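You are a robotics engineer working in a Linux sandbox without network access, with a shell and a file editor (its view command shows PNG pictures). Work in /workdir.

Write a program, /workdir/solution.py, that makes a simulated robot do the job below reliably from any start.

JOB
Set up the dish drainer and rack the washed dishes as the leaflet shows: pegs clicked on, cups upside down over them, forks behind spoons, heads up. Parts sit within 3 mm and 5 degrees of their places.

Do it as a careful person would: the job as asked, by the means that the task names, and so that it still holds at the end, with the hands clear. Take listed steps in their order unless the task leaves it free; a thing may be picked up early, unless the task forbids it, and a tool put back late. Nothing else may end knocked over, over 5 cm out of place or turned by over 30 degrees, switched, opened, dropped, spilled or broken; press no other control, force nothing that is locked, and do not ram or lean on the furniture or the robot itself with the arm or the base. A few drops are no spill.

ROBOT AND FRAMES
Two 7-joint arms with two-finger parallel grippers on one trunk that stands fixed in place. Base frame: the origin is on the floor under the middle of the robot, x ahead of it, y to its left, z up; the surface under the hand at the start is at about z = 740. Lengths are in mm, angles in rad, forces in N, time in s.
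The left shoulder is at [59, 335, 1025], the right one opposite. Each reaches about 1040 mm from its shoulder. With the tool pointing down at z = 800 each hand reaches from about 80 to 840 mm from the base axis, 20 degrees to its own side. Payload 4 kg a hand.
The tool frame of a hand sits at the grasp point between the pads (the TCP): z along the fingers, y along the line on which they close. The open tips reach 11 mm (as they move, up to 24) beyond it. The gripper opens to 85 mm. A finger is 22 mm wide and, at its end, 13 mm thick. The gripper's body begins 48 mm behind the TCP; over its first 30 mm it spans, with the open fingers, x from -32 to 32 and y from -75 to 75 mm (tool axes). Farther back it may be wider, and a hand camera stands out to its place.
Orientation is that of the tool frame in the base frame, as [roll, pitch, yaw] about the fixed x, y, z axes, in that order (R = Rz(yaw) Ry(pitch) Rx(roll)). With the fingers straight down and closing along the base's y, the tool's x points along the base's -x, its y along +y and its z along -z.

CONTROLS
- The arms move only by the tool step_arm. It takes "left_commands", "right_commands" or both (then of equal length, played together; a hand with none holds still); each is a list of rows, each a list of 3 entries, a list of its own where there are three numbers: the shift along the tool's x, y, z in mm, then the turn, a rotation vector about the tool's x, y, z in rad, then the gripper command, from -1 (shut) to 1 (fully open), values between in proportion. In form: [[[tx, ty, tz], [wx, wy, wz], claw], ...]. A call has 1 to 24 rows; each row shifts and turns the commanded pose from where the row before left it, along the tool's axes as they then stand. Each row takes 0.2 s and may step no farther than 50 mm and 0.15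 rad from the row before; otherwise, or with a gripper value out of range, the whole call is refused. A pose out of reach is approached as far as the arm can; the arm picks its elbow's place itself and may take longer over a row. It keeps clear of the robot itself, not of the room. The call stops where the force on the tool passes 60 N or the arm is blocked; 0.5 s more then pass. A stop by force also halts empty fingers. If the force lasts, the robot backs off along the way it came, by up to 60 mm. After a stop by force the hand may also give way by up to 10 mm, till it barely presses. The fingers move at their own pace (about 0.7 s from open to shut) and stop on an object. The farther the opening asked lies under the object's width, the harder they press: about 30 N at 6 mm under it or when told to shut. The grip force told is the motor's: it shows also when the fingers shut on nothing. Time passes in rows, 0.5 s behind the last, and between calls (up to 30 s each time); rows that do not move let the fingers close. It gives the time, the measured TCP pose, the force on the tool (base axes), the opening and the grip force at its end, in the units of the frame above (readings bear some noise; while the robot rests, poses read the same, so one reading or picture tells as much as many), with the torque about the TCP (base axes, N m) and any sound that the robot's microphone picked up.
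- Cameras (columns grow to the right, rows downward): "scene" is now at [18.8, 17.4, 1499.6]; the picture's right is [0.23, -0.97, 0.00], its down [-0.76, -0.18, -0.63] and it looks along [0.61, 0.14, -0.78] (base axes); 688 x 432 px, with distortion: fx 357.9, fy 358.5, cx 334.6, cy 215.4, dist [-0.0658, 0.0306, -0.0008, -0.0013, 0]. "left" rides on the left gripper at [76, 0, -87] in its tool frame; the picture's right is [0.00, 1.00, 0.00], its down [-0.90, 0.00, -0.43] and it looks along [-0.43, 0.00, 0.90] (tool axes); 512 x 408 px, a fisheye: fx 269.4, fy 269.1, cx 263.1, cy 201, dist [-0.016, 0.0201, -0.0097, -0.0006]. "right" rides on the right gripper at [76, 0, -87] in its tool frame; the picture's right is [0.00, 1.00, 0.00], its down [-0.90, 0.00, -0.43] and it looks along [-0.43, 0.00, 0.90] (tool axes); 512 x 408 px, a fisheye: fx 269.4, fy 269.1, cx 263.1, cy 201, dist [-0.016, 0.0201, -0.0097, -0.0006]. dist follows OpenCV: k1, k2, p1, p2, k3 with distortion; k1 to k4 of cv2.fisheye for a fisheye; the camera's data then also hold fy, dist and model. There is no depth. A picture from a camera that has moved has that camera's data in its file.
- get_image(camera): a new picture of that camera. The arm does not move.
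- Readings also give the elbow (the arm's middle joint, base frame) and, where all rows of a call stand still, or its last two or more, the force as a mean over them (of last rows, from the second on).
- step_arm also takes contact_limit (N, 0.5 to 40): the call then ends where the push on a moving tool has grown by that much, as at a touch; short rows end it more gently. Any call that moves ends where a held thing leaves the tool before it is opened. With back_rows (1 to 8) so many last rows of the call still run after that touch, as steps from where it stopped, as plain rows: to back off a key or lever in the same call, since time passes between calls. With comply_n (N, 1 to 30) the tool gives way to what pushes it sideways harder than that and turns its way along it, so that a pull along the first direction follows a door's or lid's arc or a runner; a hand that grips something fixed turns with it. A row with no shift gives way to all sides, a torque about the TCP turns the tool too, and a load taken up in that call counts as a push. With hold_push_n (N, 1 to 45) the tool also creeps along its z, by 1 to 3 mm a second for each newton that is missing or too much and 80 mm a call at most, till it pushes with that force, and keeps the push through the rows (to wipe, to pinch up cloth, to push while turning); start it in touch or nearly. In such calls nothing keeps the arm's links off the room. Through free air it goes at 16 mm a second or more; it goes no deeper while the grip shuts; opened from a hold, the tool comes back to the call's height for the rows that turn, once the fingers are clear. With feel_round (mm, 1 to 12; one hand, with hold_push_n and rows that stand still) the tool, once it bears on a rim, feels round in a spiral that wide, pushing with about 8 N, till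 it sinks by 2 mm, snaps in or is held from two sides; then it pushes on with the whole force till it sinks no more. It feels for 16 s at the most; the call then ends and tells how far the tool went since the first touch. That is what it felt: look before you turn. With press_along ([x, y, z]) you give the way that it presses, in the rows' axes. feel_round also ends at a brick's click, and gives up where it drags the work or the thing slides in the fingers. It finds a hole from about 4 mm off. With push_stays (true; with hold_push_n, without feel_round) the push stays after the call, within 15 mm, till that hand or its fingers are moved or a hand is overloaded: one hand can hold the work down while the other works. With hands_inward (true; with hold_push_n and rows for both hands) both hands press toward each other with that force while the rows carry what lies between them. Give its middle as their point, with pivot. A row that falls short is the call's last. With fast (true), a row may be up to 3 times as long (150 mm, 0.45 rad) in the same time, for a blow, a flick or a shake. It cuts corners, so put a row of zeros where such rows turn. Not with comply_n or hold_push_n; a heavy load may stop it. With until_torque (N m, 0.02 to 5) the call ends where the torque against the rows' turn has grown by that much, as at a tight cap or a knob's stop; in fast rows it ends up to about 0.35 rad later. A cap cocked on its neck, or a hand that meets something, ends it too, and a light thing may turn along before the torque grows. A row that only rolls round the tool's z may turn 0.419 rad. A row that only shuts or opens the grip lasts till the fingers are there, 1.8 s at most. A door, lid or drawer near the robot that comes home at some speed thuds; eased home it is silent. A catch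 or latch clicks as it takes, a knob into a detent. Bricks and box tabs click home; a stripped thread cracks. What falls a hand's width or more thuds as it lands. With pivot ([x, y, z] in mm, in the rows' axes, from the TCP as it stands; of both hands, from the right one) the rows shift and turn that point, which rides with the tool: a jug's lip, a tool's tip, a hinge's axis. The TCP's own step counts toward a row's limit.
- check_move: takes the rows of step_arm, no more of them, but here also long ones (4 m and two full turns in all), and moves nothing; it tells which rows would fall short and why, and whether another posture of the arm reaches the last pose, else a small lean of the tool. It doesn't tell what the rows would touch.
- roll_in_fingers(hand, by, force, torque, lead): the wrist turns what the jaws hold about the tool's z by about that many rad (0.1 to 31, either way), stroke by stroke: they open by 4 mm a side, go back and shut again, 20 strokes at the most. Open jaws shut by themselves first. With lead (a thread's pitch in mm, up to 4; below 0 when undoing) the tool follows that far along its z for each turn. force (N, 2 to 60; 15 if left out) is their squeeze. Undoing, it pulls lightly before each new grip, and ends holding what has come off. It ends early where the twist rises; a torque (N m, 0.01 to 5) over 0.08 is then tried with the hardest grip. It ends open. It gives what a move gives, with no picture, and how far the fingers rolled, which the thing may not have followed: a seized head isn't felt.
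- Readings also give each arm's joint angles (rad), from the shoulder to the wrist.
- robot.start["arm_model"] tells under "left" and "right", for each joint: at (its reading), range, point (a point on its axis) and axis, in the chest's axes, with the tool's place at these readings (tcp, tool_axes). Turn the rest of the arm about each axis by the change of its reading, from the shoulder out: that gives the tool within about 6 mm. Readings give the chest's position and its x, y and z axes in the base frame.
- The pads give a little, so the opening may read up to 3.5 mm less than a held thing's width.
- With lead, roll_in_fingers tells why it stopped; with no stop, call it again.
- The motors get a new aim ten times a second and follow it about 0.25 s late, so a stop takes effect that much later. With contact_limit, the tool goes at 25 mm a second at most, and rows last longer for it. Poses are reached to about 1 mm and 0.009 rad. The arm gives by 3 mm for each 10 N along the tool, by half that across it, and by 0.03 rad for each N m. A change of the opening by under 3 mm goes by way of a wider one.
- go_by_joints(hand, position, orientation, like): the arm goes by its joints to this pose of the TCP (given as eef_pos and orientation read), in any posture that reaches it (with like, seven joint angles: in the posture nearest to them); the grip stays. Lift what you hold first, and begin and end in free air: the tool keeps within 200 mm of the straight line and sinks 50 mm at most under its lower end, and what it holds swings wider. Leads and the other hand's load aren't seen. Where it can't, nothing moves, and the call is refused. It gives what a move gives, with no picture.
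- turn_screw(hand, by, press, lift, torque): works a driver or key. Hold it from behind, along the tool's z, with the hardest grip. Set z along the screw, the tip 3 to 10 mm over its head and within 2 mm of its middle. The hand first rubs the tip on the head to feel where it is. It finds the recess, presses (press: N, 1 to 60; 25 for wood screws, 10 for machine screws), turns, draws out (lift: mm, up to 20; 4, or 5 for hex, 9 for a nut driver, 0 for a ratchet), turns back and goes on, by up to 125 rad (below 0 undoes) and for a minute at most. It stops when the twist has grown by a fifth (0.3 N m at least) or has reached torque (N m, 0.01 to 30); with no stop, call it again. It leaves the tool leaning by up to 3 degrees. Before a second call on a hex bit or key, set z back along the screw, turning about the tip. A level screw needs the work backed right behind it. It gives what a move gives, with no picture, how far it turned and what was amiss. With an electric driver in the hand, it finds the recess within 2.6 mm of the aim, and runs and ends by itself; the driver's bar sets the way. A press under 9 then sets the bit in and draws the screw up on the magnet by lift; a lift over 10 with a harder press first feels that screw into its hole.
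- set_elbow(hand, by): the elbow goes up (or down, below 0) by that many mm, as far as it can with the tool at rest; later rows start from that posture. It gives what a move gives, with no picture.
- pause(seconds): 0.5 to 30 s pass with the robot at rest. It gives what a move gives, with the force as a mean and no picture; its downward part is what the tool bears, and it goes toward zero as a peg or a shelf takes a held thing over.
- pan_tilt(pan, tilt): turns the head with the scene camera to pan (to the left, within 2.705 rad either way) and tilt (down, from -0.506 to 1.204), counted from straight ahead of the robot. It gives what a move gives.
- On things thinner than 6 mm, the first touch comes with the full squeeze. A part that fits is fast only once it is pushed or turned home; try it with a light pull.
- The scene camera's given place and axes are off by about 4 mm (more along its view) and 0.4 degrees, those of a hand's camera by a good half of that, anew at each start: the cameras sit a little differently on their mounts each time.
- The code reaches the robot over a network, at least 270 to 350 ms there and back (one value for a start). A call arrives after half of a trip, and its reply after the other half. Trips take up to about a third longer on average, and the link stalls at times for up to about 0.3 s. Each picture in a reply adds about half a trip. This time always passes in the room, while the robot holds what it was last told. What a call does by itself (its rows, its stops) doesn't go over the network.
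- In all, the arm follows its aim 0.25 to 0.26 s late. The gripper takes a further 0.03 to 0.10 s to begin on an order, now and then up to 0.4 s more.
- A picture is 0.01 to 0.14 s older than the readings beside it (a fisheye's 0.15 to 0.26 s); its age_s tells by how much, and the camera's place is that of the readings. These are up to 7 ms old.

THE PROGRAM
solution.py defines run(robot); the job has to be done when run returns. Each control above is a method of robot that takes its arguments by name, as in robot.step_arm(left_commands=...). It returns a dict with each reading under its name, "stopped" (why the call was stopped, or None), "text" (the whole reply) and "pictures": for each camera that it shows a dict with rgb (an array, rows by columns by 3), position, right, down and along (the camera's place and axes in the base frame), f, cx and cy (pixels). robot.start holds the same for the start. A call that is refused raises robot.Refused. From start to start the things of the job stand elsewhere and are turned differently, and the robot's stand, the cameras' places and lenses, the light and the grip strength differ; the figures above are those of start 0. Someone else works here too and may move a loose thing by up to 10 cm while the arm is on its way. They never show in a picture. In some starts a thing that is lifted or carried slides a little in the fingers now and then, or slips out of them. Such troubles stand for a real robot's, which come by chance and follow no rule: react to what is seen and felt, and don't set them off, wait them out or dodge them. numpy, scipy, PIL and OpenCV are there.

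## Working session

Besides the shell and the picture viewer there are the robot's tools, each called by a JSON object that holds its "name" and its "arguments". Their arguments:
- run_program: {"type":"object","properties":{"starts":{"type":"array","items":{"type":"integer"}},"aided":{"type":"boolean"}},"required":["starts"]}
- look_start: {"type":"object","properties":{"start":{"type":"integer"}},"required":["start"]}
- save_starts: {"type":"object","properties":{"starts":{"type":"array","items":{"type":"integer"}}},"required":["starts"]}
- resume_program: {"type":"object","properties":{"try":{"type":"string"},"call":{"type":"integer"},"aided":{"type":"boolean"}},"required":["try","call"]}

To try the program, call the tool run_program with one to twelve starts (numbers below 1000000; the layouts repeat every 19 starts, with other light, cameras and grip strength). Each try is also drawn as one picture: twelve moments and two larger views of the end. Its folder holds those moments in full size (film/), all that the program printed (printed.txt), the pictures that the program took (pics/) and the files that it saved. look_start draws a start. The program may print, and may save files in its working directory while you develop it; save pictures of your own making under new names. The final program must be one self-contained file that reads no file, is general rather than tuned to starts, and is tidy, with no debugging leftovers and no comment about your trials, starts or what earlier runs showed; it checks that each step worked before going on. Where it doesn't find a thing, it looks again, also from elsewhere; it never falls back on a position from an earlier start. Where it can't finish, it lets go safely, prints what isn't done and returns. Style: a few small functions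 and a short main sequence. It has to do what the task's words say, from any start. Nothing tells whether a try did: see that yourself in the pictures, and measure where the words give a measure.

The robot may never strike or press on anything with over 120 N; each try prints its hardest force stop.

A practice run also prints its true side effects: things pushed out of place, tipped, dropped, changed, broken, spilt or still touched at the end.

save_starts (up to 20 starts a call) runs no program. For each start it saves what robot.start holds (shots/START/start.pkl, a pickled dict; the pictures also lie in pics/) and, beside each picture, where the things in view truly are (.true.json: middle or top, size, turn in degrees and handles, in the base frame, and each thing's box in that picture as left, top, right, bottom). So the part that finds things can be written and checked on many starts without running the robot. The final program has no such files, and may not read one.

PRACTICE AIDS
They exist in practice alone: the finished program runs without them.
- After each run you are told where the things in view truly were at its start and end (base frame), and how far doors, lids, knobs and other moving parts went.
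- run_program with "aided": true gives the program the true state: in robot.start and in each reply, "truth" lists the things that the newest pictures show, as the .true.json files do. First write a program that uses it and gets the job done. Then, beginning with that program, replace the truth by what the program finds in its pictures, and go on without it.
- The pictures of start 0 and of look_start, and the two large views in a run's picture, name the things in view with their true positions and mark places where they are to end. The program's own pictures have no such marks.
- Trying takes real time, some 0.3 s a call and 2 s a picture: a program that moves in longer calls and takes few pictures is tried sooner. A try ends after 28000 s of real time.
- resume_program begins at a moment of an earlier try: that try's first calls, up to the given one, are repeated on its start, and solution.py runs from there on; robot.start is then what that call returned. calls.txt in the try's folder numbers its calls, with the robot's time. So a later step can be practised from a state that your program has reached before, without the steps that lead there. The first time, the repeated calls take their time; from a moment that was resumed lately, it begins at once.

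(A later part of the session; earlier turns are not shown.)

{"name": "run_program", "arguments": {"starts": [27,31,32,36]}}

```text
start 27: the program ran to its end; ended at 1225 s after 435 calls; force stops 0; side effects: none; picture: runs/033_start27/film.png
truly, at the start (base frame, mm): dish drainer middle [734.0, 60.0, 752.0], turned -90.0 degrees; plate rack middle [525.0, 179.0, 778.0], turned -69.0 degrees; small plate middle [545.0, 350.0, 752.0], turned -99.0 degrees; small plate middle [532.0, 521.0, 752.0], turned -85.0 degrees; small plate middle [751.0, 341.0, 752.0], turned -3.0 degrees; small plate middle [753.0, 565.0, 752.0], turned -27.0 degrees; juice cup middle [767.0, -194.0, 776.0], turned -84.0 degrees; juice cup middle [698.0, -276.0, 776.0], turned -82.0 degrees; juice cup middle [686.0, -381.0, 776.0], turned -77.0 degrees; juice cup middle [775.0, -325.0, 776.0], turned -90.0 degrees; cutlery holder middle [922.0, -281.0, 779.0], turned -99.0 degrees; fork middle [555.0, -193.0, 758.0], turned 87.0 degrees; fork middle [548.0, -319.0, 758.0], turned 87.0 degrees; fork middle [545.0, -361.0, 758.0], turned 87.0 degrees; spoon middle [552.0, -235.0, 758.0], turned 87.0 degrees; spoon middle [550.0, -277.0, 758.0], turned 87.0 degrees
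truly, at the end (base frame, mm): dish drainer middle [734.0, 60.0, 752.0], turned -90.0 degrees; plate rack middle [525.0, 179.0, 778.0], turned -69.0 degrees; small plate middle [545.0, 350.0, 752.0], turned -99.0 degrees; small plate middle [532.0, 521.0, 752.0], turned -85.0 degrees; small plate middle [751.0, 341.0, 752.0], turned -3.0 degrees; small plate middle [753.0, 565.0, 752.0], turned -27.0 degrees; juice cup middle [767.0, -194.0, 776.0], turned -84.0 degrees; juice cup middle [698.0, -276.0, 776.0], turned -82.0 degrees; juice cup middle [686.0, -381.0, 776.0], turned -77.0 degrees; juice cup middle [775.0, -325.0, 776.0], turned -90.0 degrees; cutlery holder middle [783.0, -26.0, 787.0], turned -90.0 degrees; fork middle [796.0, -27.0, 829.0], turned 90.0 degrees; fork middle [796.0, 9.0, 829.0], turned 90.0 degrees; fork middle [805.0, -60.0, 829.0], turned 90.0 degrees; spoon middle [761.0, -61.0, 829.0], turned 90.0 degrees; spoon middle [761.0, -26.0, 830.0], turned 90.0 degrees
[435 1225s] FINISHED

start 31: the program ran to its end; ended at 1398 s after 478 calls; force stops 0; side effects: none; picture: runs/033_start31/film.png
truly, at the start (base frame, mm): dish drainer middle [577.0, 18.0, 752.0], turned -83.0 degrees; plate rack middle [391.0, 147.0, 778.0], turned -93.0 degrees; small plate middle [381.0, 344.0, 752.0], turned 48.0 degrees; small plate middle [390.0, 543.0, 752.0], turned -123.0 degrees; small plate middle [584.0, 315.0, 752.0], turned -71.0 degrees; small plate middle [662.0, 493.0, 752.0], turned -104.0 degrees; juice cup middle [536.0, -218.0, 776.0], turned -105.0 degrees; juice cup middle [542.0, -310.0, 776.0], turned -90.0 degrees; juice cup middle [538.0, -432.0, 776.0], turned -99.0 degrees; juice cup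 middle [624.0, -374.0, 776.0], turned -93.0 degrees; cutlery holder middle [675.0, -274.0, 779.0], turned 95.0 degrees; fork middle [406.0, -209.0, 758.0], turned 91.0 degrees; fork middle [409.0, -335.0, 758.0], turned 91.0 degrees; fork middle [410.0, -377.0, 758.0], turned 91.0 degrees; spoon middle [407.0, -251.0, 758.0], turned 91.0 degrees; spoon middle [408.0, -293.0, 758.0], turned 91.0 degrees
truly, at the end (base frame, mm): dish drainer middle [577.0, 18.0, 752.0], turned -83.0 degrees; plate rack middle [391.0, 147.0, 778.0], turned -93.0 degrees; small plate middle [381.0, 344.0, 752.0], turned 48.0 degrees; small plate middle [390.0, 543.0, 752.0], turned -123.0 degrees; small plate middle [584.0, 315.0, 752.0], turned -71.0 degrees; small plate middle [662.0, 493.0, 752.0], turned -104.0 degrees; juice cup middle [536.0, -219.0, 776.0], turned -106.0 degrees; juice cup middle [542.0, -310.0, 776.0], turned -90.0 degrees; juice cup middle [538.0, -432.0, 776.0], turned -99.0 degrees; juice cup middle [624.0, -374.0, 776.0], turned -93.0 degrees; cutlery holder middle [635.0, -61.0, 787.0], turned 96.0 degrees; fork middle [472.0, -177.0, 744.0], turned 88.0 degrees; fork middle [409.0, -335.0, 758.0], turned 91.0 degrees; fork middle [398.0, -212.0, 758.0], turned 92.0 degrees; spoon middle [617.0, -29.0, 830.0], turned 97.0 degrees; spoon middle [613.0, -64.0, 829.0], turned 96.0 degrees
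[200 594s] !! FAILED Trouble('a fork could not be put in its place')
[231 658s] !! FAILED Trouble('a fork could not be put in its place')
[262 720s] !! FAILED Trouble('a fork could not be put in its place')
[478 1397s] FINISHED

start 32: the program ran to its end; ended at 1213 s after 424 calls; force stops 0; side effects: none; picture: runs/033_start32/film.png
truly, at the start (base frame, mm): dish drainer middle [596.0, 81.0, 752.0], turned -95.0 degrees; plate rack middle [398.0, 178.0, 778.0], turned -100.0 degrees; small plate middle [444.0, 349.0, 752.0], turned -99.0 degrees; small plate middle [422.0, 586.0, 752.0], turned 0.0 degrees; small plate middle [645.0, 345.0, 752.0], turned -100.0 degrees; small plate middle [740.0, 523.0, 752.0], turned 111.0 degrees; juice cup middle [633.0, -170.0, 776.0], turned -101.0 degrees; juice cup middle [577.0, -256.0, 776.0], turned -110.0 degrees; juice cup middle [580.0, -359.0, 776.0], turned -98.0 degrees; juice cup middle [728.0, -342.0, 776.0], turned -114.0 degrees; cutlery holder middle [771.0, -214.0, 779.0], turned -95.0 degrees; fork middle [429.0, -199.0, 758.0], turned 96.0 degrees; fork middle [443.0, -324.0, 758.0], turned 96.0 degrees; fork middle [447.0, -366.0, 758.0], turned 96.0 degrees; spoon middle [434.0, -240.0, 758.0], turned 96.0 degrees; spoon middle [438.0, -282.0, 758.0], turned 96.0 degrees
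truly, at the end (base frame, mm): dish drainer middle [596.0, 81.0, 752.0], turned -95.0 degrees; plate rack middle [398.0, 178.0, 778.0], turned -100.0 degrees; small plate middle [444.0, 349.0, 752.0], turned -99.0 degrees; small plate middle [422.0, 586.0, 752.0], turned 0.0 degrees; small plate middle [645.0, 345.0, 752.0], turned -100.0 degrees; small plate middle [740.0, 523.0, 752.0], turned 111.0 degrees; juice cup middle [633.0, -170.0, 776.0], turned -101.0 degrees; juice cup middle [577.0, -256.0, 776.0], turned -110.0 degrees; juice cup middle [580.0, -359.0, 776.0], turned -98.0 degrees; juice cup middle [728.0, -342.0, 776.0], turned -114.0 degrees; cutlery holder middle [636.0, -9.0, 787.0], turned -95.0 degrees; fork middle [652.0, 23.0, 829.0], turned -95.0 degrees; fork middle [650.0, -10.0, 829.0], turned 85.0 degrees; fork middle [646.0, -45.0, 829.0], turned 85.0 degrees; spoon middle [611.0, -42.0, 829.0], turned 85.0 degrees; spoon middle [631.0, -10.0, 829.0], turned 85.0 degrees
[424 1213s] FINISHED

start 36: the program ran to its end; ended at 1845 s after 526 calls; force stops 0; side effects: none; picture: runs/033_start36/film.png
truly, at the start (base frame, mm): dish drainer middle [546.0, 85.0, 752.0], turned -87.0 degrees; plate rack middle [310.0, 180.0, 778.0], turned -98.0 degrees; small plate middle [331.0, 376.0, 752.0], turned 56.0 degrees; small plate middle [326.0, 588.0, 752.0], turned -63.0 degrees; small plate middle [576.0, 350.0, 752.0], turned 105.0 degrees; small plate middle [597.0, 563.0, 752.0], turned -55.0 degrees; juice cup middle [503.0, -172.0, 776.0], turned -122.0 degrees; juice cup middle [494.0, -263.0, 776.0], turned -92.0 degrees; juice cup middle [496.0, -350.0, 776.0], turned -88.0 degrees; juice cup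 middle [639.0, -330.0, 776.0], turned -73.0 degrees; cutlery holder middle [454.0, -464.0, 779.0], turned -98.0 degrees; fork middle [368.0, -151.0, 758.0], turned 87.0 degrees; fork middle [361.0, -277.0, 758.0], turned 87.0 degrees; fork middle [358.0, -319.0, 758.0], turned 87.0 degrees; spoon middle [366.0, -193.0, 758.0], turned 87.0 degrees; spoon middle [363.0, -235.0, 758.0], turned 87.0 degrees
truly, at the end (base frame, mm): dish drainer middle [546.0, 85.0, 752.0], turned -87.0 degrees; plate rack middle [310.0, 180.0, 778.0], turned -98.0 degrees; small plate middle [331.0, 376.0, 752.0], turned 56.0 degrees; small plate middle [326.0, 588.0, 752.0], turned -63.0 degrees; small plate middle [576.0, 350.0, 752.0], turned 105.0 degrees; small plate middle [597.0, 563.0, 752.0], turned -55.0 degrees; juice cup middle [503.0, -172.0, 776.0], turned -122.0 degrees; juice cup middle [494.0, -263.0, 776.0], turned -92.0 degrees; juice cup middle [496.0, -350.0, 776.0], turned -88.0 degrees; juice cup middle [639.0, -330.0, 776.0], turned -73.0 degrees; cutlery holder middle [598.0, 2.0, 787.0], turned -87.0 degrees; fork middle [610.0, 36.0, 829.0], turned 92.0 degrees; fork middle [613.0, 4.0, 829.0], turned 93.0 degrees; fork middle [622.0, -30.0, 829.0], turned 93.0 degrees; spoon middle [365.0, -193.0, 759.0], turned 87.0 degrees; spoon middle [365.0, -212.0, 758.0], turned 104.0 degrees
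[424 1432s] !! FAILED Trouble('a spoon could not be put in its place')
[513 1811s] !! FAILED Trouble('a spoon could not be put in its place')
[522 1845s] FINISHED
```

```bash
cd /workdir && ls && wc -l src/* && for s in 31 36; do echo "=== $s"; grep -E '!!|PLAN|FALLEN|DROP|CLEARING|NUDGE|slides|multi|STOP' runs/033_start$s/log.txt | cut -c1-220 | head -80; done
```

```text
dev
out
pics
runs
shots
solution.py
src
start0
  203 src/a_geometry.py
  160 src/b_models.py
  471 src/c_vision.py
  152 src/d_arm.py
  356 src/e_plan.py
  250 src/f_scene.py
  354 src/g_job.py
 1946 total
=== 31
[36 142s] PLAN cutlery holder@[ 675. -274.  779.] right grasp 2 cost 0.3  None 2s
[79 227s] DROP fork@[ 416. -398.  770.]
[95 269s]   multi fork:ok spoon:ok spoon:ok spoon:ok
[95 269s] FALLEN fork near [ 416. -398.  770.] -> ('fork@[ 416. -397.  758.]', 'up', [-1.0, 0.0, 0.0]) 22s
[112 326s] DROP spoon@[ 401. -273.  790.]
[128 368s]   multi fork:ok fork:ok spoon:ok spoon:GONE fork:ok
[128 368s] FALLEN fork near [ 401. -274.  770.] -> ('spoon@[ 407. -251.  758.]', 'up', [-0.99, -0.0, -0.12]) 20s
[128 368s] FALLEN fork near [ 401. -274.  770.] -> ('spoon@[ 403. -275.  758.]', 'up', [-1.0, 0.0, 0.0]) 28s
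[131 406s] PLAN none 3s
[131 406s] PLAN fork@[ 406. -210.  758.] right grasp 0 cost 7.1  None 2s
[146 443s] DROP fork@[ 457. -161.  838.] tilt 22
[149 448s] !! Trying again: dropped on purpose. fit ((0.78), (0.67))
[161 484s]   multi spoon:ok spoon:ok
[161 484s] FALLEN fork near [ 457. -161.  770.] -> ('fork@[ 472. -176.  744.]', 'up', [-1.0, 0.0, 0.0]) 27s
[164 518s] PLAN fork@[ 473. -175.  744.] right grasp 12 cost 20.3 stop None 10s
[179 558s] !! Trying again: no free way for the right arm. fit ((0.76), (0.68))
[182 564s] !! Trying again: no free way for the right arm. fit ((0.76), (0.68))
[185 569s] !! Trying again: no free way for the right arm. fit ((0.76), (0.68))
[188 574s] !! Trying again: no free way for the right arm. fit ((0.76), (0.68))
[191 579s] !! Trying again: no free way for the right arm. fit ((0.76), (0.68))
[194 584s] !! Trying again: no free way for the right arm. fit ((0.76), (0.68))
[197 589s] !! Trying again: no free way for the right arm. fit ((0.76), (0.68))
[200 594s] !! Trying again: no free way for the right arm. fit ((0.76), (0.68))
[200 594s] !! FAILED Trouble('a fork could not be put in its place')
[203 599s] PLAN fork@[ 405. -274.  758.] right grasp 13 cost 19.3 stop None 15s
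[204 611s] !! Trying again: no free way for the right arm. fit ((0.76), (0.68))
[207 616s] !! Trying again: no free way for the right arm. fit ((0.76), (0.68))
[210 621s] !! Trying again: no free way for the right arm. fit ((0.76), (0.68))
[213 626s] !! Trying again: no free way for the right arm. fit ((0.76), (0.68))
[216 631s] !! Trying again: no free way for the right arm. fit ((0.76), (0.68))
[219 637s] !! Trying again: no free way for the right arm. fit ((0.76), (0.68))
[222 642s] !! Trying again: no free way for the right arm. fit ((0.76), (0.68))
[225 647s] !! Trying again: no free way for the right arm. fit ((0.76), (0.68))
[228 652s] !! Trying again: no free way for the right arm. fit ((0.76), (0.68))
[231 658s] !! Trying again: no free way for the right arm. fit ((0.76), (0.68))
[231 658s] !! FAILED Trouble('a fork could not be put in its place')
[234 663s] PLAN fork@[ 405. -274.  758.] right grasp 13 cost 19.6 stop None 11s
[235 674s] !! Trying again: no free way for the right arm. fit ((0.76), (0.68))
[238 679s] !! Trying again: no free way for the right arm. fit ((0.76), (0.68))
[241 684s] !! Trying again: no free way for the right arm. fit ((0.76), (0.68))
[244 689s] !! Trying again: no free way for the right arm. fit ((0.76), (0.68))
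[247 694s] !! Trying again: no free way for the right arm. fit ((0.76), (0.68))
[250 700s] !! Trying again: no free way for the right arm. fit ((0.76), (0.68))
[253 705s] !! Trying again: no free way for the right arm. fit ((0.76), (0.68))
[256 710s] !! Trying again: no free way for the right arm. fit ((0.76), (0.68))
[259 715s] !! Trying again: no free way for the right arm. fit ((0.76), (0.68))
[262 720s] !! Trying again: no free way for the right arm. fit ((0.76), (0.68))
[262 720s] !! FAILED Trouble('a fork could not be put in its place')
[265 725s] PLAN none 3s
[265 725s] CLEARING None 1s
[265 725s]   slides 20 1s
[265 725s] NUDGE spoon@[ 411. -419.  758.] right 1.1 [ -0. -14.   0.]
[266 733s] !! Trying again: no free way for the right arm. fit ((0.76), (0.68))
[281 778s]   multi fork:ok fork:ok spoon:ok spoon:ok
[281 778s] FALLEN fork near [ 411. -419.  770.] -> ('spoon@[ 411. -419.  756.]', 'up', [-1.0, -0.0, -0.0]) 24s
[281 778s] FALLEN fork near [ 411. -419.  770.] -> None 27s
[287 827s]   multi fork:ok spoon:ok spoon:ok
[287 827s] FALLEN fork near [ 473. -177.  770.] -> ('fork@[ 472. -177.  744.]', 'up', [-1.0, 0.0, 0.0]) 30s
[290 866s] PLAN spoon@[ 404. -275.  758.] right grasp 13 cost 21.1 stop None 11s
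[325 954s]   multi fork:ok spoon:GONE fork:ok
[325 954s] FALLEN fork near [ 399. -208.  770.] -> ('spoon@[ 401. -208.  758.]', 'up', [-1.0, 0.0, 0.0]) 30s
[325 954s] FALLEN fork near [ 399. -208.  770.] -> ('spoon@[ 406. -251.  758.]', 'up', [-1.0, 0.0, 0.0]) 25s
[325 954s] PLAN spoon@[ 406. -251.  758.] right grasp 0 cost 7.5  None 2s
[355 1041s] PLAN spoon@[ 401. -208.  758.] right grasp 0 cost 9.0  None 1s
[385 1106s] PLAN none 3s
[385 1106s] PLAN none 2s
[385 1106s] CLEARING ('fork@[ 415. -397.  758.]', 'right', 20, ([ 323.2, -212.5,  758. ])) 0s
[390 1129s] !! Trying again: no room for the right hand at the fork. fit ((0.71), (0.44))
[402 1167s]   multi fork:ok spoon:ok
[402 1167s] FALLEN fork near [ 416. -397.  770.] -> ('fork@[ 416. -397.  758.]', 'up', [-1.0, 0.0, 0.0]) 13s
[402 1167s] PLAN none 2s
[402 1167s] PLAN none 2s
[402 1167s] CLEARING ('fork@[ 416. -397.  758.]', 'right', 20, ([ 323.2, -212.5,  758. ])) 1s
[438 1288s]   multi fork:ok fork:ok
[438 1288s] FALLEN fork near [ 400. -212.  770.] -> ('fork@[ 400. -212.  758.]', 'up', [-1.0, 0.0, 0.0]) 24s
[438 1288s] PLAN spoon@[ 406. -410.  756.] right grasp 1 cost 12.0  None 1s
=== 36
[40 154s] PLAN cutlery holder@[ 453. -464.  779.] right grasp 2 cost 0.4  None 2s
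[81 243s] DROP fork@[ 359. -340.  770.]
[96 283s]   multi fork:ok spoon:ok spoon:ok spoon:ok
[96 283s] FALLEN fork near [ 359. -340.  770.] -> ('fork@[ 363. -339.  758.]', 'up', [-1.0, 0.0, 0.0]) 20s
[111 345s] DROP spoon@[ 363. -211.  791.]
[126 389s]   multi fork:ok fork:ok fork:ok! spoon:GONE fork:ok
[126 389s] FALLEN fork near [ 364. -211.  770.] -> ('spoon@[ 365. -193.  759.]', 'up', [-0.99, -0.0, -0.15]) 26s
[126 389s] FALLEN fork near [ 364. -211.  770.] -> ('spoon@[ 366. -212.  758.]', 'up', [-1.0, 0.0, 0.0]) 22s
[131 434s] PLAN fork@[ 367. -209.  758.] left grasp 14 cost 23.8 stop None 8s
[134 450s] !! Trying again: things have changed round the fork. fit ((0.95), (1.0))
[146 493s]   multi fork:ok fork:ok spoon:ok fork:ok spoon:ok
[146 493s] FALLEN fork near [ 366. -212.  770.] -> ('fork@[ 362. -339.  758.]', 'up', [-1.0, 0.0, 0.0]) 26s
[146 493s] PLAN none 6s
[146 493s] PLAN fork@[ 369. -151.  758.] right grasp 0 cost 7.3  None 2s
[159 544s] DROP fork@[ 385. -131.  847.] tilt 5
[162 549s] !! Trying again: dropped on purpose. fit ((0.74), (0.67))
[174 588s]   multi fork:ok spoon:ok
[174 588s] FALLEN fork near [ 386. -131.  770.] -> ('spoon@[ 366. -211.  758.]', 'up', [-1.0, 0.0, 0.0]) 28s
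[174 588s] PLAN none 4s
[174 588s] PLAN fork@[ 360. -276.  758.] right grasp 0 cost 7.3  None 1s
[186 636s] !! Trying again: the fork does not sit in the fingers as it should. fit ((0.78), (0.19))
[199 676s]   multi spoon:ok spoon:ok! spoon:ok fork:ok spoon:ok
[199 676s] FALLEN fork near [ 357. -278.  770.] -> ('fork@[ 376. -129.  758.]', 'up', [-1.0, 0.0, 0.0]) 25s
[202 712s] PLAN fork@[ 376. -128.  758.] right grasp 0 cost 6.4  None 2s
[232 778s] PLAN none 5s
[232 778s] PLAN none 6s
[232 778s] CLEARING None 2s
[232 778s] CLEARING None 2s
[232 778s]   slides 22 1s
[232 778s]   slides 22 1s
[232 778s] NUDGE fork@[ 362. -339.  758.] right 2.3 [13.  22.5  0. ]
[237 808s]    STOP right at [ 361.5 -334.9  785.5] rel [-1.   0.2 -6.6 -0.1  0.  -0. ] F [-0.4 -1.1  1.7] open 0.2
[252 852s]   multi spoon:ok spoon:ok spoon:ok spoon:ok
[252 852s] FALLEN fork near [ 362. -339.  770.] -> ('fork@[ 362. -276.  758.]', 'up', [-1.0, 0.0, 0.0]) 25s
[252 852s] PLAN fork@[ 362. -276.  758.] right grasp 0 cost 7.4  None 2s
[285 958s] FALLEN fork near [ 366. -212.  770.] -> ('spoon@[ 366. -211.  758.]', 'up', [-1.0, 0.0, 0.0]) 26s
[285 958s] FALLEN fork near [ 366. -212.  770.] -> ('fork@[ 376. -316.  758.]', 'up', [-1.0, 0.0, 0.0]) 22s
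[285 958s] FALLEN fork near [ 366. -212.  770.] -> ('spoon@[ 356. -360.  758.]', 'up', [-1.0, 0.0, 0.0]) 19s
[285 958s] FALLEN fork near [ 366. -212.  770.] -> ('spoon@[ 365. -193.  759.]', 'up', [-0.99, 0.0, -0.15]) 18s
[285 958s] PLAN fork@[ 376. -316.  758.] right grasp 2 cost 5.9  None 1s
[311 1040s] PLAN spoon@[ 356. -360.  758.] right grasp 0 cost 7.6  None 1s
[341 1104s] PLAN spoon@[ 365. -193.  759.] right grasp 14 cost 20.8 stop None 5s
[348 1127s] !! Trying again: things have changed round the spoon. fit ((0.77), (0.45))
[361 1163s]   multi spoon:ok
[361 1163s] FALLEN fork near [ 366. -193.  770.] -> ('spoon@[ 365. -193.  759.]', 'up', [-0.99, 0.0, -0.14]) 14s
[361 1163s] PLAN spoon@[ 365. -193.  759.] right grasp 14 cost 20.8 stop None 7s
[366 1193s] !! Trying again: things have changed round the spoon. fit ((0.94), (0.95))
[379 1231s]   multi spoon:ok
[379 1231s] FALLEN fork near [ 366. -193.  770.] -> ('spoon@[ 365. -193.  758.]', 'up', [-0.99, -0.0, -0.15]) 23s
[379 1231s] PLAN spoon@[ 365. -193.  758.] right grasp 14 cost 20.9 stop None 7s
[382 1265s] !! Trying again: things have changed round the spoon. fit ((0.94), (0.95))
[394 1302s]   multi spoon:ok
[394 1302s] FALLEN fork near [ 365. -193.  770.] -> ('spoon@[ 365. -193.  759.]', 'up', [-0.99, 0.0, -0.15]) 21s
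[394 1302s] PLAN spoon@[ 365. -193.  759.] right grasp 14 cost 20.8 stop None 8s
[397 1336s] !! Trying again: things have changed round the spoon. fit ((0.94), (0.95))
[409 1373s]   multi spoon:ok
[409 1373s] FALLEN fork near [ 366. -193.  770.] -> ('spoon@[ 366. -193.  759.]', 'up', [-0.99, 0.0, -0.14]) 12s
[409 1373s] PLAN spoon@[ 366. -193.  759.] right grasp 14 cost 20.9 stop None 5s
[412 1396s] !! Trying again: things have changed round the spoon. fit ((0.94), (0.95))
[424 1432s]   multi spoon:ok
[424 1432s] FALLEN fork near [ 365. -193.  770.] -> ('spoon@[ 365. -193.  759.]', 'up', [-0.99, -0.0, -0.15]) 21s
[424 1432s] !! FAILED Trouble('a spoon could not be put in its place')
[429 1463s] PLAN spoon@[ 365. -193.  759.] right grasp 14 cost 20.9 stop None 7s
[434 1481s] !! Trying again: things have changed round the spoon. fit ((0.94), (0.95))
[447 1521s]   multi spoon:ok
[447 1521s] FALLEN fork near [ 366. -193.  770.] -> ('spoon@[ 365. -193.  759.]', 'up', [-0.99, -0.0, -0.14]) 21s
[447 1521s] PLAN spoon@[ 365. -193.  759.] right grasp 14 cost 20.7 stop None 7s
[452 1556s] !! Trying again: things have changed round the spoon. fit ((0.94), (0.95))
[465 1594s]   multi spoon:ok
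[465 1594s] FALLEN fork near [ 366. -193.  770.] -> ('spoon@[ 365. -193.  759.]', 'up', [-0.99, -0.0, -0.14]) 24s
[465 1594s] PLAN spoon@[ 365. -193.  759.] right grasp 14 cost 20.7 stop None 9s
[468 1630s] !! Trying again: things have changed round the spoon. fit ((0.94), (0.95))
[480 1667s]   multi spoon:ok
[480 1667s] FALLEN fork near [ 366. -193.  770.] -> ('spoon@[ 365. -193.  759.]', 'up', [-0.99, -0.0, -0.14]) 20s
[480 1667s] PLAN spoon@[ 365. -193.  759.] right grasp 14 cost 20.7 stop None 7s
[485 1702s] !! Trying again: things have changed round the spoon. fit ((0.94), (0.95))
[498 1740s]   multi spoon:ok
[498 1740s] FALLEN fork near [ 366. -193.  770.] -> ('spoon@[ 365. -193.  759.]', 'up', [-0.99, -0.0, -0.14]) 22s
[498 1740s] PLAN spoon@[ 365. -193.  759.] right grasp 14 cost 20.8 stop None 8s
[501 1774s] !! Trying again: things have changed round the spoon. fit ((0.94), (0.95))
```

```bash
cd /workdir && cat src/g_job.py
```

```text
# ---------------------------------------------------------------- handling

@dataclass
class Step:
    """Things of a kind go to places on their host. way_in leads there by offsets,
    play is how far above or below its place a thing may meet its seat, sway is how it may
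    shift and lean there once it is let go, and beyond the tolerance (mm, degrees) it is put in anew."""
    kind: Kind
    host: Kind
    places: list
    way_in: list
    play: float
    sway: tuple
    tolerance: tuple


def offset(up, left=0, back=0, roll=0, pitch=0):
    return np.array([back, left, up, roll, pitch, 0])


PAST_HEADS = [offset(105, -4, -100, 7, 25), offset(95, -4, roll=7), offset(78, -4, roll=7), offset(40, -1, roll=7), offset(18)]
STEPS = [
    Step(RACK, DRAINER, [RACK_PLACE], [offset(25), offset(8)], 2.5, (5, 5, 0, 0, 0, 3), (2.8, 2.5)),
    Step(HOLDER, DRAINER, [HOLDER_PLACE], [offset(35), offset(19)], 4, (5, 5, 0, 0, 0, 3), (2.8, 2.5)),
    Step(PEG, DRAINER, [shift(x, y, FLOOR) for x, y in STUDS], [offset(65), offset(13)], 3, (2, 2, 0, 5, 5, 0), (5, 15)),
    Step(PLATE, RACK, [shift(0, y + 12, 72) @ turn(x=90) for y in (48, 16, -16, -48)],
         [offset(110, 4), offset(72, 4), offset(46, 4), offset(34)], 17, (3, 5, 0, 6, 0, 0), (9, 12)),
    Step(FORK, HOLDER, [shift(x, y, 3) for x, y in CELLS[:3]], PAST_HEADS, 10, (0, 0, 0, 10, 9, 0), (9, 15)),
    Step(SPOON, HOLDER, [shift(x, y, 3) for x, y in CELLS[3:]], PAST_HEADS, 10, (0, 0, 0, 10, 9, 0), (9, 15)),
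    Step(CUP, DRAINER, [shift(x, y, FLOOR) @ CUP_OVER for x, y in STUDS[::-1]], [offset(75), offset(8)],
         6, (12, 12, 0, 0, 0, 0), (2.5, 4)),
]
ROUND_ABOUT = sorted(itertools.product((0, -1.7, 1.7), repeat=2), key=norm)


def nearest_like(kind, pose, goal):
    """Of the poses in which the thing looks the same, the one nearest to the goal."""
    if kind in TURNED:
        return pose @ turn(z=heading(inv(pose) @ goal))
    return min((pose @ symmetry for symmetry in symmetries(kind)), key=lambda option: gap(option, goal)[1])


def hold_for(scene, arm, thing, pose, grip, hand, extra=(), lift=70.0):
    hold = best_hold(arm, thing.kind, pose, grip, hand, scene.others(thing) + list(extra), lift)
    if hold.cost == np.inf:
        raise Trouble(f'no room for the {arm.side} hand at the {thing.kind.name}')
    return hold


def inspect(scene, arm, thing):
    """Looks at the thing and its neighbours; they must still be there, and be what they seemed."""
    kind, count, picture = thing.kind, len(scene.things), arm.look()
    near = [other for other in scene.loose(thing.middle, 170) if other is thing or not other.fallen]
    review(scene, picture, sorted(near, key=lambda other: norm(other.middle - thing.middle)))
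    if len(scene.things) < count:
        find_things(picture, GROUPS, scene.things)
    if len(scene.things) < count or thing not in scene.things or thing.kind is not kind:
        raise Trouble(f'things have changed round the {kind.name}')


def close_on(arm, thing, grasp, target):
    """Goes gently to the target and shuts the fingers, which bring the thing to their middle and square to themselves."""
    if not arm.glide(target, touch=6):
        arm.go(target, within=1, touch=6)
    elif gap(arm.pose, target)[0] < 4:
        arm.glide(shift(z=1.5) @ arm.pose)
    else:
        raise Trouble(f'the fingers met something on their way to the {thing.kind.name}')
    slide = untwist(inv(arm.pose) @ nearest_like(thing.kind, thing.pose, arm.pose @ inv(grasp.pose)) @ grasp.pose)
    arm.jaws(0)
    if not max(grasp.width - 5, 1) < arm.opening < grasp.width + 4:
        raise Trouble(f'the fingers missed the {thing.kind.name}')
    arm.load, arm.held = thing, twist(slide * (1, 0, 1, 0, 1, 0)) @ inv(grasp.settling @ grasp.pose)


def take(scene, arm, thing, grasp):
    hold = hold_for(scene, arm, thing, thing.pose, grasp.pose, grasp.taking)
    arm.open_for(grasp)
    ready = hold.pose @ shift(z=-BACK_OFF)
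    travel(arm, raised(arm, ready, max(OVERHEAD - height_of([(arm.shape, ready)]), 0)), scene.things, hold.joints)
    inspect(scene, arm, thing)
    hold = hold_for(scene, arm, thing, thing.pose, grasp.pose, grasp.taking)
    travel(arm, hold.pose @ shift(z=-BACK_OFF), scene.things, hold.joints)
    inspect(scene, arm, thing)
    target = nearest_like(thing.kind, thing.pose, hold.pose @ inv(grasp.pose)) @ grasp.pose
    arm.go(target @ shift(z=-25), within=1)
    close_on(arm, thing, grasp, target)
    arm.go(shift(z=40) @ arm.pose)
    check_load(scene, arm, arm.look())


def check_load(scene, arm, picture):
    """Finds how the thing sits in the fingers now."""
    thing, pads = arm.load, arm.pose @ shift(z=finger_tip(arm.grasp.width) - 5)
    spans = np.array([9, 1, 5, 6, 0, 3] if thing.kind is PLATE else [9, 0.5, 9, 0.5, 12, 0.5])
    fit = track(picture, thing.kind, thing.pose, pads, spans, scene.others(thing))
    if fit.match < 0.45:
        fit = track(picture, thing.kind, thing.pose, pads, spans * (1.7, 1, 1.7, 1.5, 3, 1), scene.others(thing))
    if arm.opening < 1 or fit.match < 0.3:
        raise Trouble(f'the {thing.kind.name} does not sit in the fingers as it should')
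    thing.pose, arm.held = fit.pose, inv(arm.pose) @ fit.pose


def press_home(arm, target):
    """Presses a peg down in small steps, steering it to stay over its stud, till it clicks."""
    for _ in range(20):
        if arm.clicked or arm.force[2] > 22:
            break
        x, y, _ = (target - arm.pose)[:3, 3] / 2
        arm.step([arm.row((x, y, -1.2)), arm.still])


def seat(arm, above, target, step, attempt):
    """Lowers the thing till it stands, and tells whether it is home.
    On the rim of a frame or stud, later attempts try round about."""
    for x, y in ROUND_ABOUT[:1 + 4 * attempt * (step.kind in (RACK, HOLDER, PEG))]:
        arm.go(shift(x, y) @ above, within=0.6)
        arm.clicked = False
        if not arm.glide(shift(x, y, -step.play - 3) @ target, touch=4):
            break
        if step.kind is PEG and arm.pose[2, 3] < target[2, 3] + 7.5:
            press_home(arm, shift(x, y) @ target)
            return arm.clicked
        if arm.pose[2, 3] < target[2, 3] + step.play:
            return True
    return False


def let_go(arm):
    arm.load = None
    arm.jaws(arm.grasp.release)
    arm.go(arm.pose @ shift(z=-BACK_OFF), stride=15)


def put(scene, arm, step, place):
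    """Brings what the arm holds to the place on the step's host and lets it go."""
    thing, host = arm.load, scene.the(step.host)

    def way_in():
        hold = hold_for(scene, arm, thing, host.pose @ place, inv(arm.held), arm.grasp.leaving)
        frame = host.pose @ shift(*place[:3, 3])
        return [nudged(hold.pose, frame, vector) for vector in step.way_in + [offset(0)]], hold

    attempts = [0, 1, 2]
    for _ in range(7):
        if not attempts:
            break
        path, hold = way_in()
        travel(arm, path[0], scene.things, hold.joints)
        picture, before = arm.look(), thing.pose
        check_load(scene, arm, picture)
        if not follow_drainer(scene, picture) and drainer_has_moved(scene, scene.head_picture(arm=arm)):
            continue
        if gap(before, thing.pose)[0] > 8 or gap(before, thing.pose)[1] > 4:
            continue
        if step.kind is PEG:
            follow_stud(scene, picture, place)
        path, hold = way_in()
        travel(arm, path[0], scene.things, hold.joints)
        attempt = attempts.pop(0)
        seated = not any(arm.glide(pose, touch=6) for pose in path[1:-1]) and seat(arm, *path[-2:], step, attempt)
        if arm.opening < 1:
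            raise Trouble(f'the {thing.kind.name} has left the fingers')
        if (not drainer_has_moved(scene, scene.head_picture(arm=arm)) or step.kind is PEG) and seated:
            return let_go(arm)
        arm.go(shift(z=path[0][2, 3] - arm.pose[2, 3]) @ arm.pose, stride=15)
    raise Trouble(f'the {thing.kind.name} does not go into its place')


def set_down(scene, arm, stop):
    """Stands what the arm holds on the table."""
    thing = arm.load
    for height in (60, 25):
        hold = hold_for(scene, arm, thing, stop, inv(arm.held), arm.grasp.leaving)
        travel(arm, shift(z=height) @ hold.pose, scene.things, hold.joints)
        with contextlib.suppress(Trouble):
            check_load(scene, arm, arm.look())
    arm.glide(shift(z=-20) @ hold.pose, touch=4)
    let_go(arm)


def hand_over(scene, giver, taker, grasp, stop):
    thing = giver.load
    give = hold_for(scene, giver, thing, stop, inv(giver.held), giver.grasp.leaving, lift=0)
    travel(giver, give.pose, scene.things, give.joints)
    check_load(scene, giver, giver.look())
    hand = hand_as_thing(giver.grasp.leaving, giver.pose)
    hold = hold_for(scene, taker, thing, thing.pose, grasp.pose, grasp.taking, [hand], lift=0)
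    taker.open_for(grasp)
    travel(taker, hold.pose @ shift(z=-90), scene.things + [hand], hold.joints)
    taker.go(hold.pose @ shift(z=-35), within=1)
    close_on(taker, thing, grasp, hold.pose)
    let_go(giver)
    giver.go(giver.pose @ shift(z=-50))
    park(scene, giver)


def make_room(scene, candidates):
    """Presses lightly on a piece of cutlery that lies too close to another, and slides it aside."""
    for thing, way in itertools.chain(*[slides(scene, candidate) for candidate in candidates]):
        arm, hold = finger_on(scene, thing)
        if hold.cost < np.inf:
            scene.handled = thing
            park(scene, *[other for other in scene.arms if other is not arm])
            arm.jaws(0)
            travel(arm, shift(z=20) @ hold.pose, scene.things, hold.joints)
            if arm.glide(shift(z=-6) @ hold.pose, touch=2):
                arm.step([arm.still] * 2 + [arm.row(way / 8)] * 8 + [arm.still], hold_push_n=3)
            arm.go(shift(z=BACK_OFF) @ arm.pose)
            return recover(scene)
    raise Trouble('nothing can be taken to the next place')


def check_place(scene, arm, thing, step, place):
    """Finds how the thing that was let go stands at its place, if need be from elsewhere."""
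    host = scene.the(step.host)
    for azimuth in (None, 0, 50, -50):
        with contextlib.suppress(Trouble):
            if azimuth is not None:
                travel(arm, view_of(arm, thing.middle, azimuth, 40, 270), scene.things)
            picture = arm.look()
            follow_drainer(scene, picture)
            frame = host.pose @ shift(*place[:3, 3])
            fit = track(picture, thing.kind, host.pose @ place, frame, np.array(step.sway), scene.others(thing))
            if fit.match > {RACK: 0.72, HOLDER: 0.72, PEG: 0.3}.get(step.kind, 0.5) and fit.in_view > 0.2:
                thing.pose = fit.pose
                return
    raise Trouble(f'the {thing.kind.name} is not in its place')


def deliver(scene, step, place):
    """Moves a thing of the step's kind to the place, or to a stop on its way there. What lies in the way goes first."""
    goal = scene.the(step.host).pose @ place
    if not any(thing.kind is step.kind for thing in scene.loose()):
        for thing in scene.loose():
            if thing.kind in group_of(step.kind):
                scene.lose(thing)
        look_for_lost(scene)
        sweep(scene, step.kind)
    candidates = [thing for thing in scene.loose() if thing.kind is step.kind]
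    choices = ([thing for thing in candidates if overlap(thing, Thing(step.kind, goal))],
               [thing for thing in candidates if thing.fallen], candidates)
    plans = itertools.chain((plan_for(scene, choice, goal) for choice in choices if choice),
                            (clearing_plan(scene, thing) for thing in candidates))
    plan = next(filter(None, plans), None)
    if not plan:
        return make_room(scene, candidates)
    thing, arm = plan.thing, plan.arm
    scene.handled = thing
    park(scene, *[other for other in scene.arms if other is not arm])
    take(scene, arm, thing, plan.grasp)
    if plan.taker:
        hand_over(scene, arm, *plan.taker, plan.stop)
        arm = plan.taker[0]
    elif plan.stop is not None:
        set_down(scene, arm, plan.stop)
        return recover(scene)
    put(scene, arm, step, place)
    check_place(scene, arm, thing, step, place)


def is_filled(scene, step, place, leeway):
    """Whether a thing stands in the place; that thing then counts as placed."""
    goal = scene.the(step.host).pose @ place
    for thing in scene.loose():
        miss = gap(nearest_like(thing.kind, thing.pose, goal), goal)
        if thing.kind is step.kind and (np.subtract(miss, step.tolerance) < leeway).all():
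            thing.placed = True
            return True
    return False


def resting_place(scene, arm):
    thing, others = arm.load, scene.others(arm.load)
    for height in (0, 10, 25, 45):
        for stops in itertools.islice(free_stands(scene, thing, thing.middle), 40):
            for stop in shift(z=height) @ np.array(stops):
                if best_hold(arm, thing.kind, stop, inv(arm.held), arm.grasp.leaving, others).cost < 10:
                    return stop
    raise Trouble(f'there is no room to set the {thing.kind.name} down')


def clear_hands(scene):
    """Sets down what the hands still hold and takes them out of the way."""
    for arm in sorted(scene.arms, key=lambda arm: arm.load is not None):
        arm.wait(3)
        if arm.load and arm.opening < 1.5:
            scene.lose(arm.load)
            arm.load = None
        if arm.load:
            set_down(scene, arm, resting_place(scene, arm))
        elif arm.grasp and clearance(bodies_at(arm, arm.pose), scene.things) < 25:
            arm.jaws(arm.grasp.opening)
            arm.glide(arm.pose @ shift(z=-BACK_OFF), touch=10)
        park(scene, arm)
        arm.jaws(85)


def recover(scene):
    """Clears the hands and finds all things anew, above all the one that was handled last."""
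    clear_hands(scene)
    if scene.handled in scene.loose():
        scene.lose(scene.handled)
    survey(scene)


def fill(scene, step, place):
    """Gets a thing to the place, beginning anew after trouble."""
    troubled = False
    for attempt in range(10):
        try:
            if troubled:
                recover(scene)
            else:
                deliver(scene, step, place)
            troubled = False
            if is_filled(scene, step, place, attempt / 3):
                return
        except Trouble as trouble:
            print(f'Trying again: {trouble}.')
            troubled = True
    raise Trouble(f'a {step.kind.name} could not be put in its place')


def prepare(scene):
    park(scene, *scene.arms)
    for attempts_left in (2, 1, 0):
        try:
            scene.things.clear()
            calibrate(scene, find_drainer(scene))
            break
        except Trouble:
            if not attempts_left:
                raise
    survey(scene)
    scene.things.append(cutlery_rest(scene.things))
    scene.spots, scene.homes = table_spots(scene.things), [replace(thing) for thing in scene.loose()]


def run(robot):
    scene = Scene(robot)
    to_do = [(step, place) for step in STEPS for place in step.places]
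    try:
        prepare(scene)
        while to_do:
            fill(scene, *to_do[0])
            del to_do[0]
        print('The drainer is set up and the dishes are racked.')
    except Trouble as trouble:
        print(f'Stopped: {trouble}. Not in place: {", ".join(step.kind.name for step, _ in to_do)}.')
    with contextlib.suppress(Trouble):
        clear_hands(scene)
```

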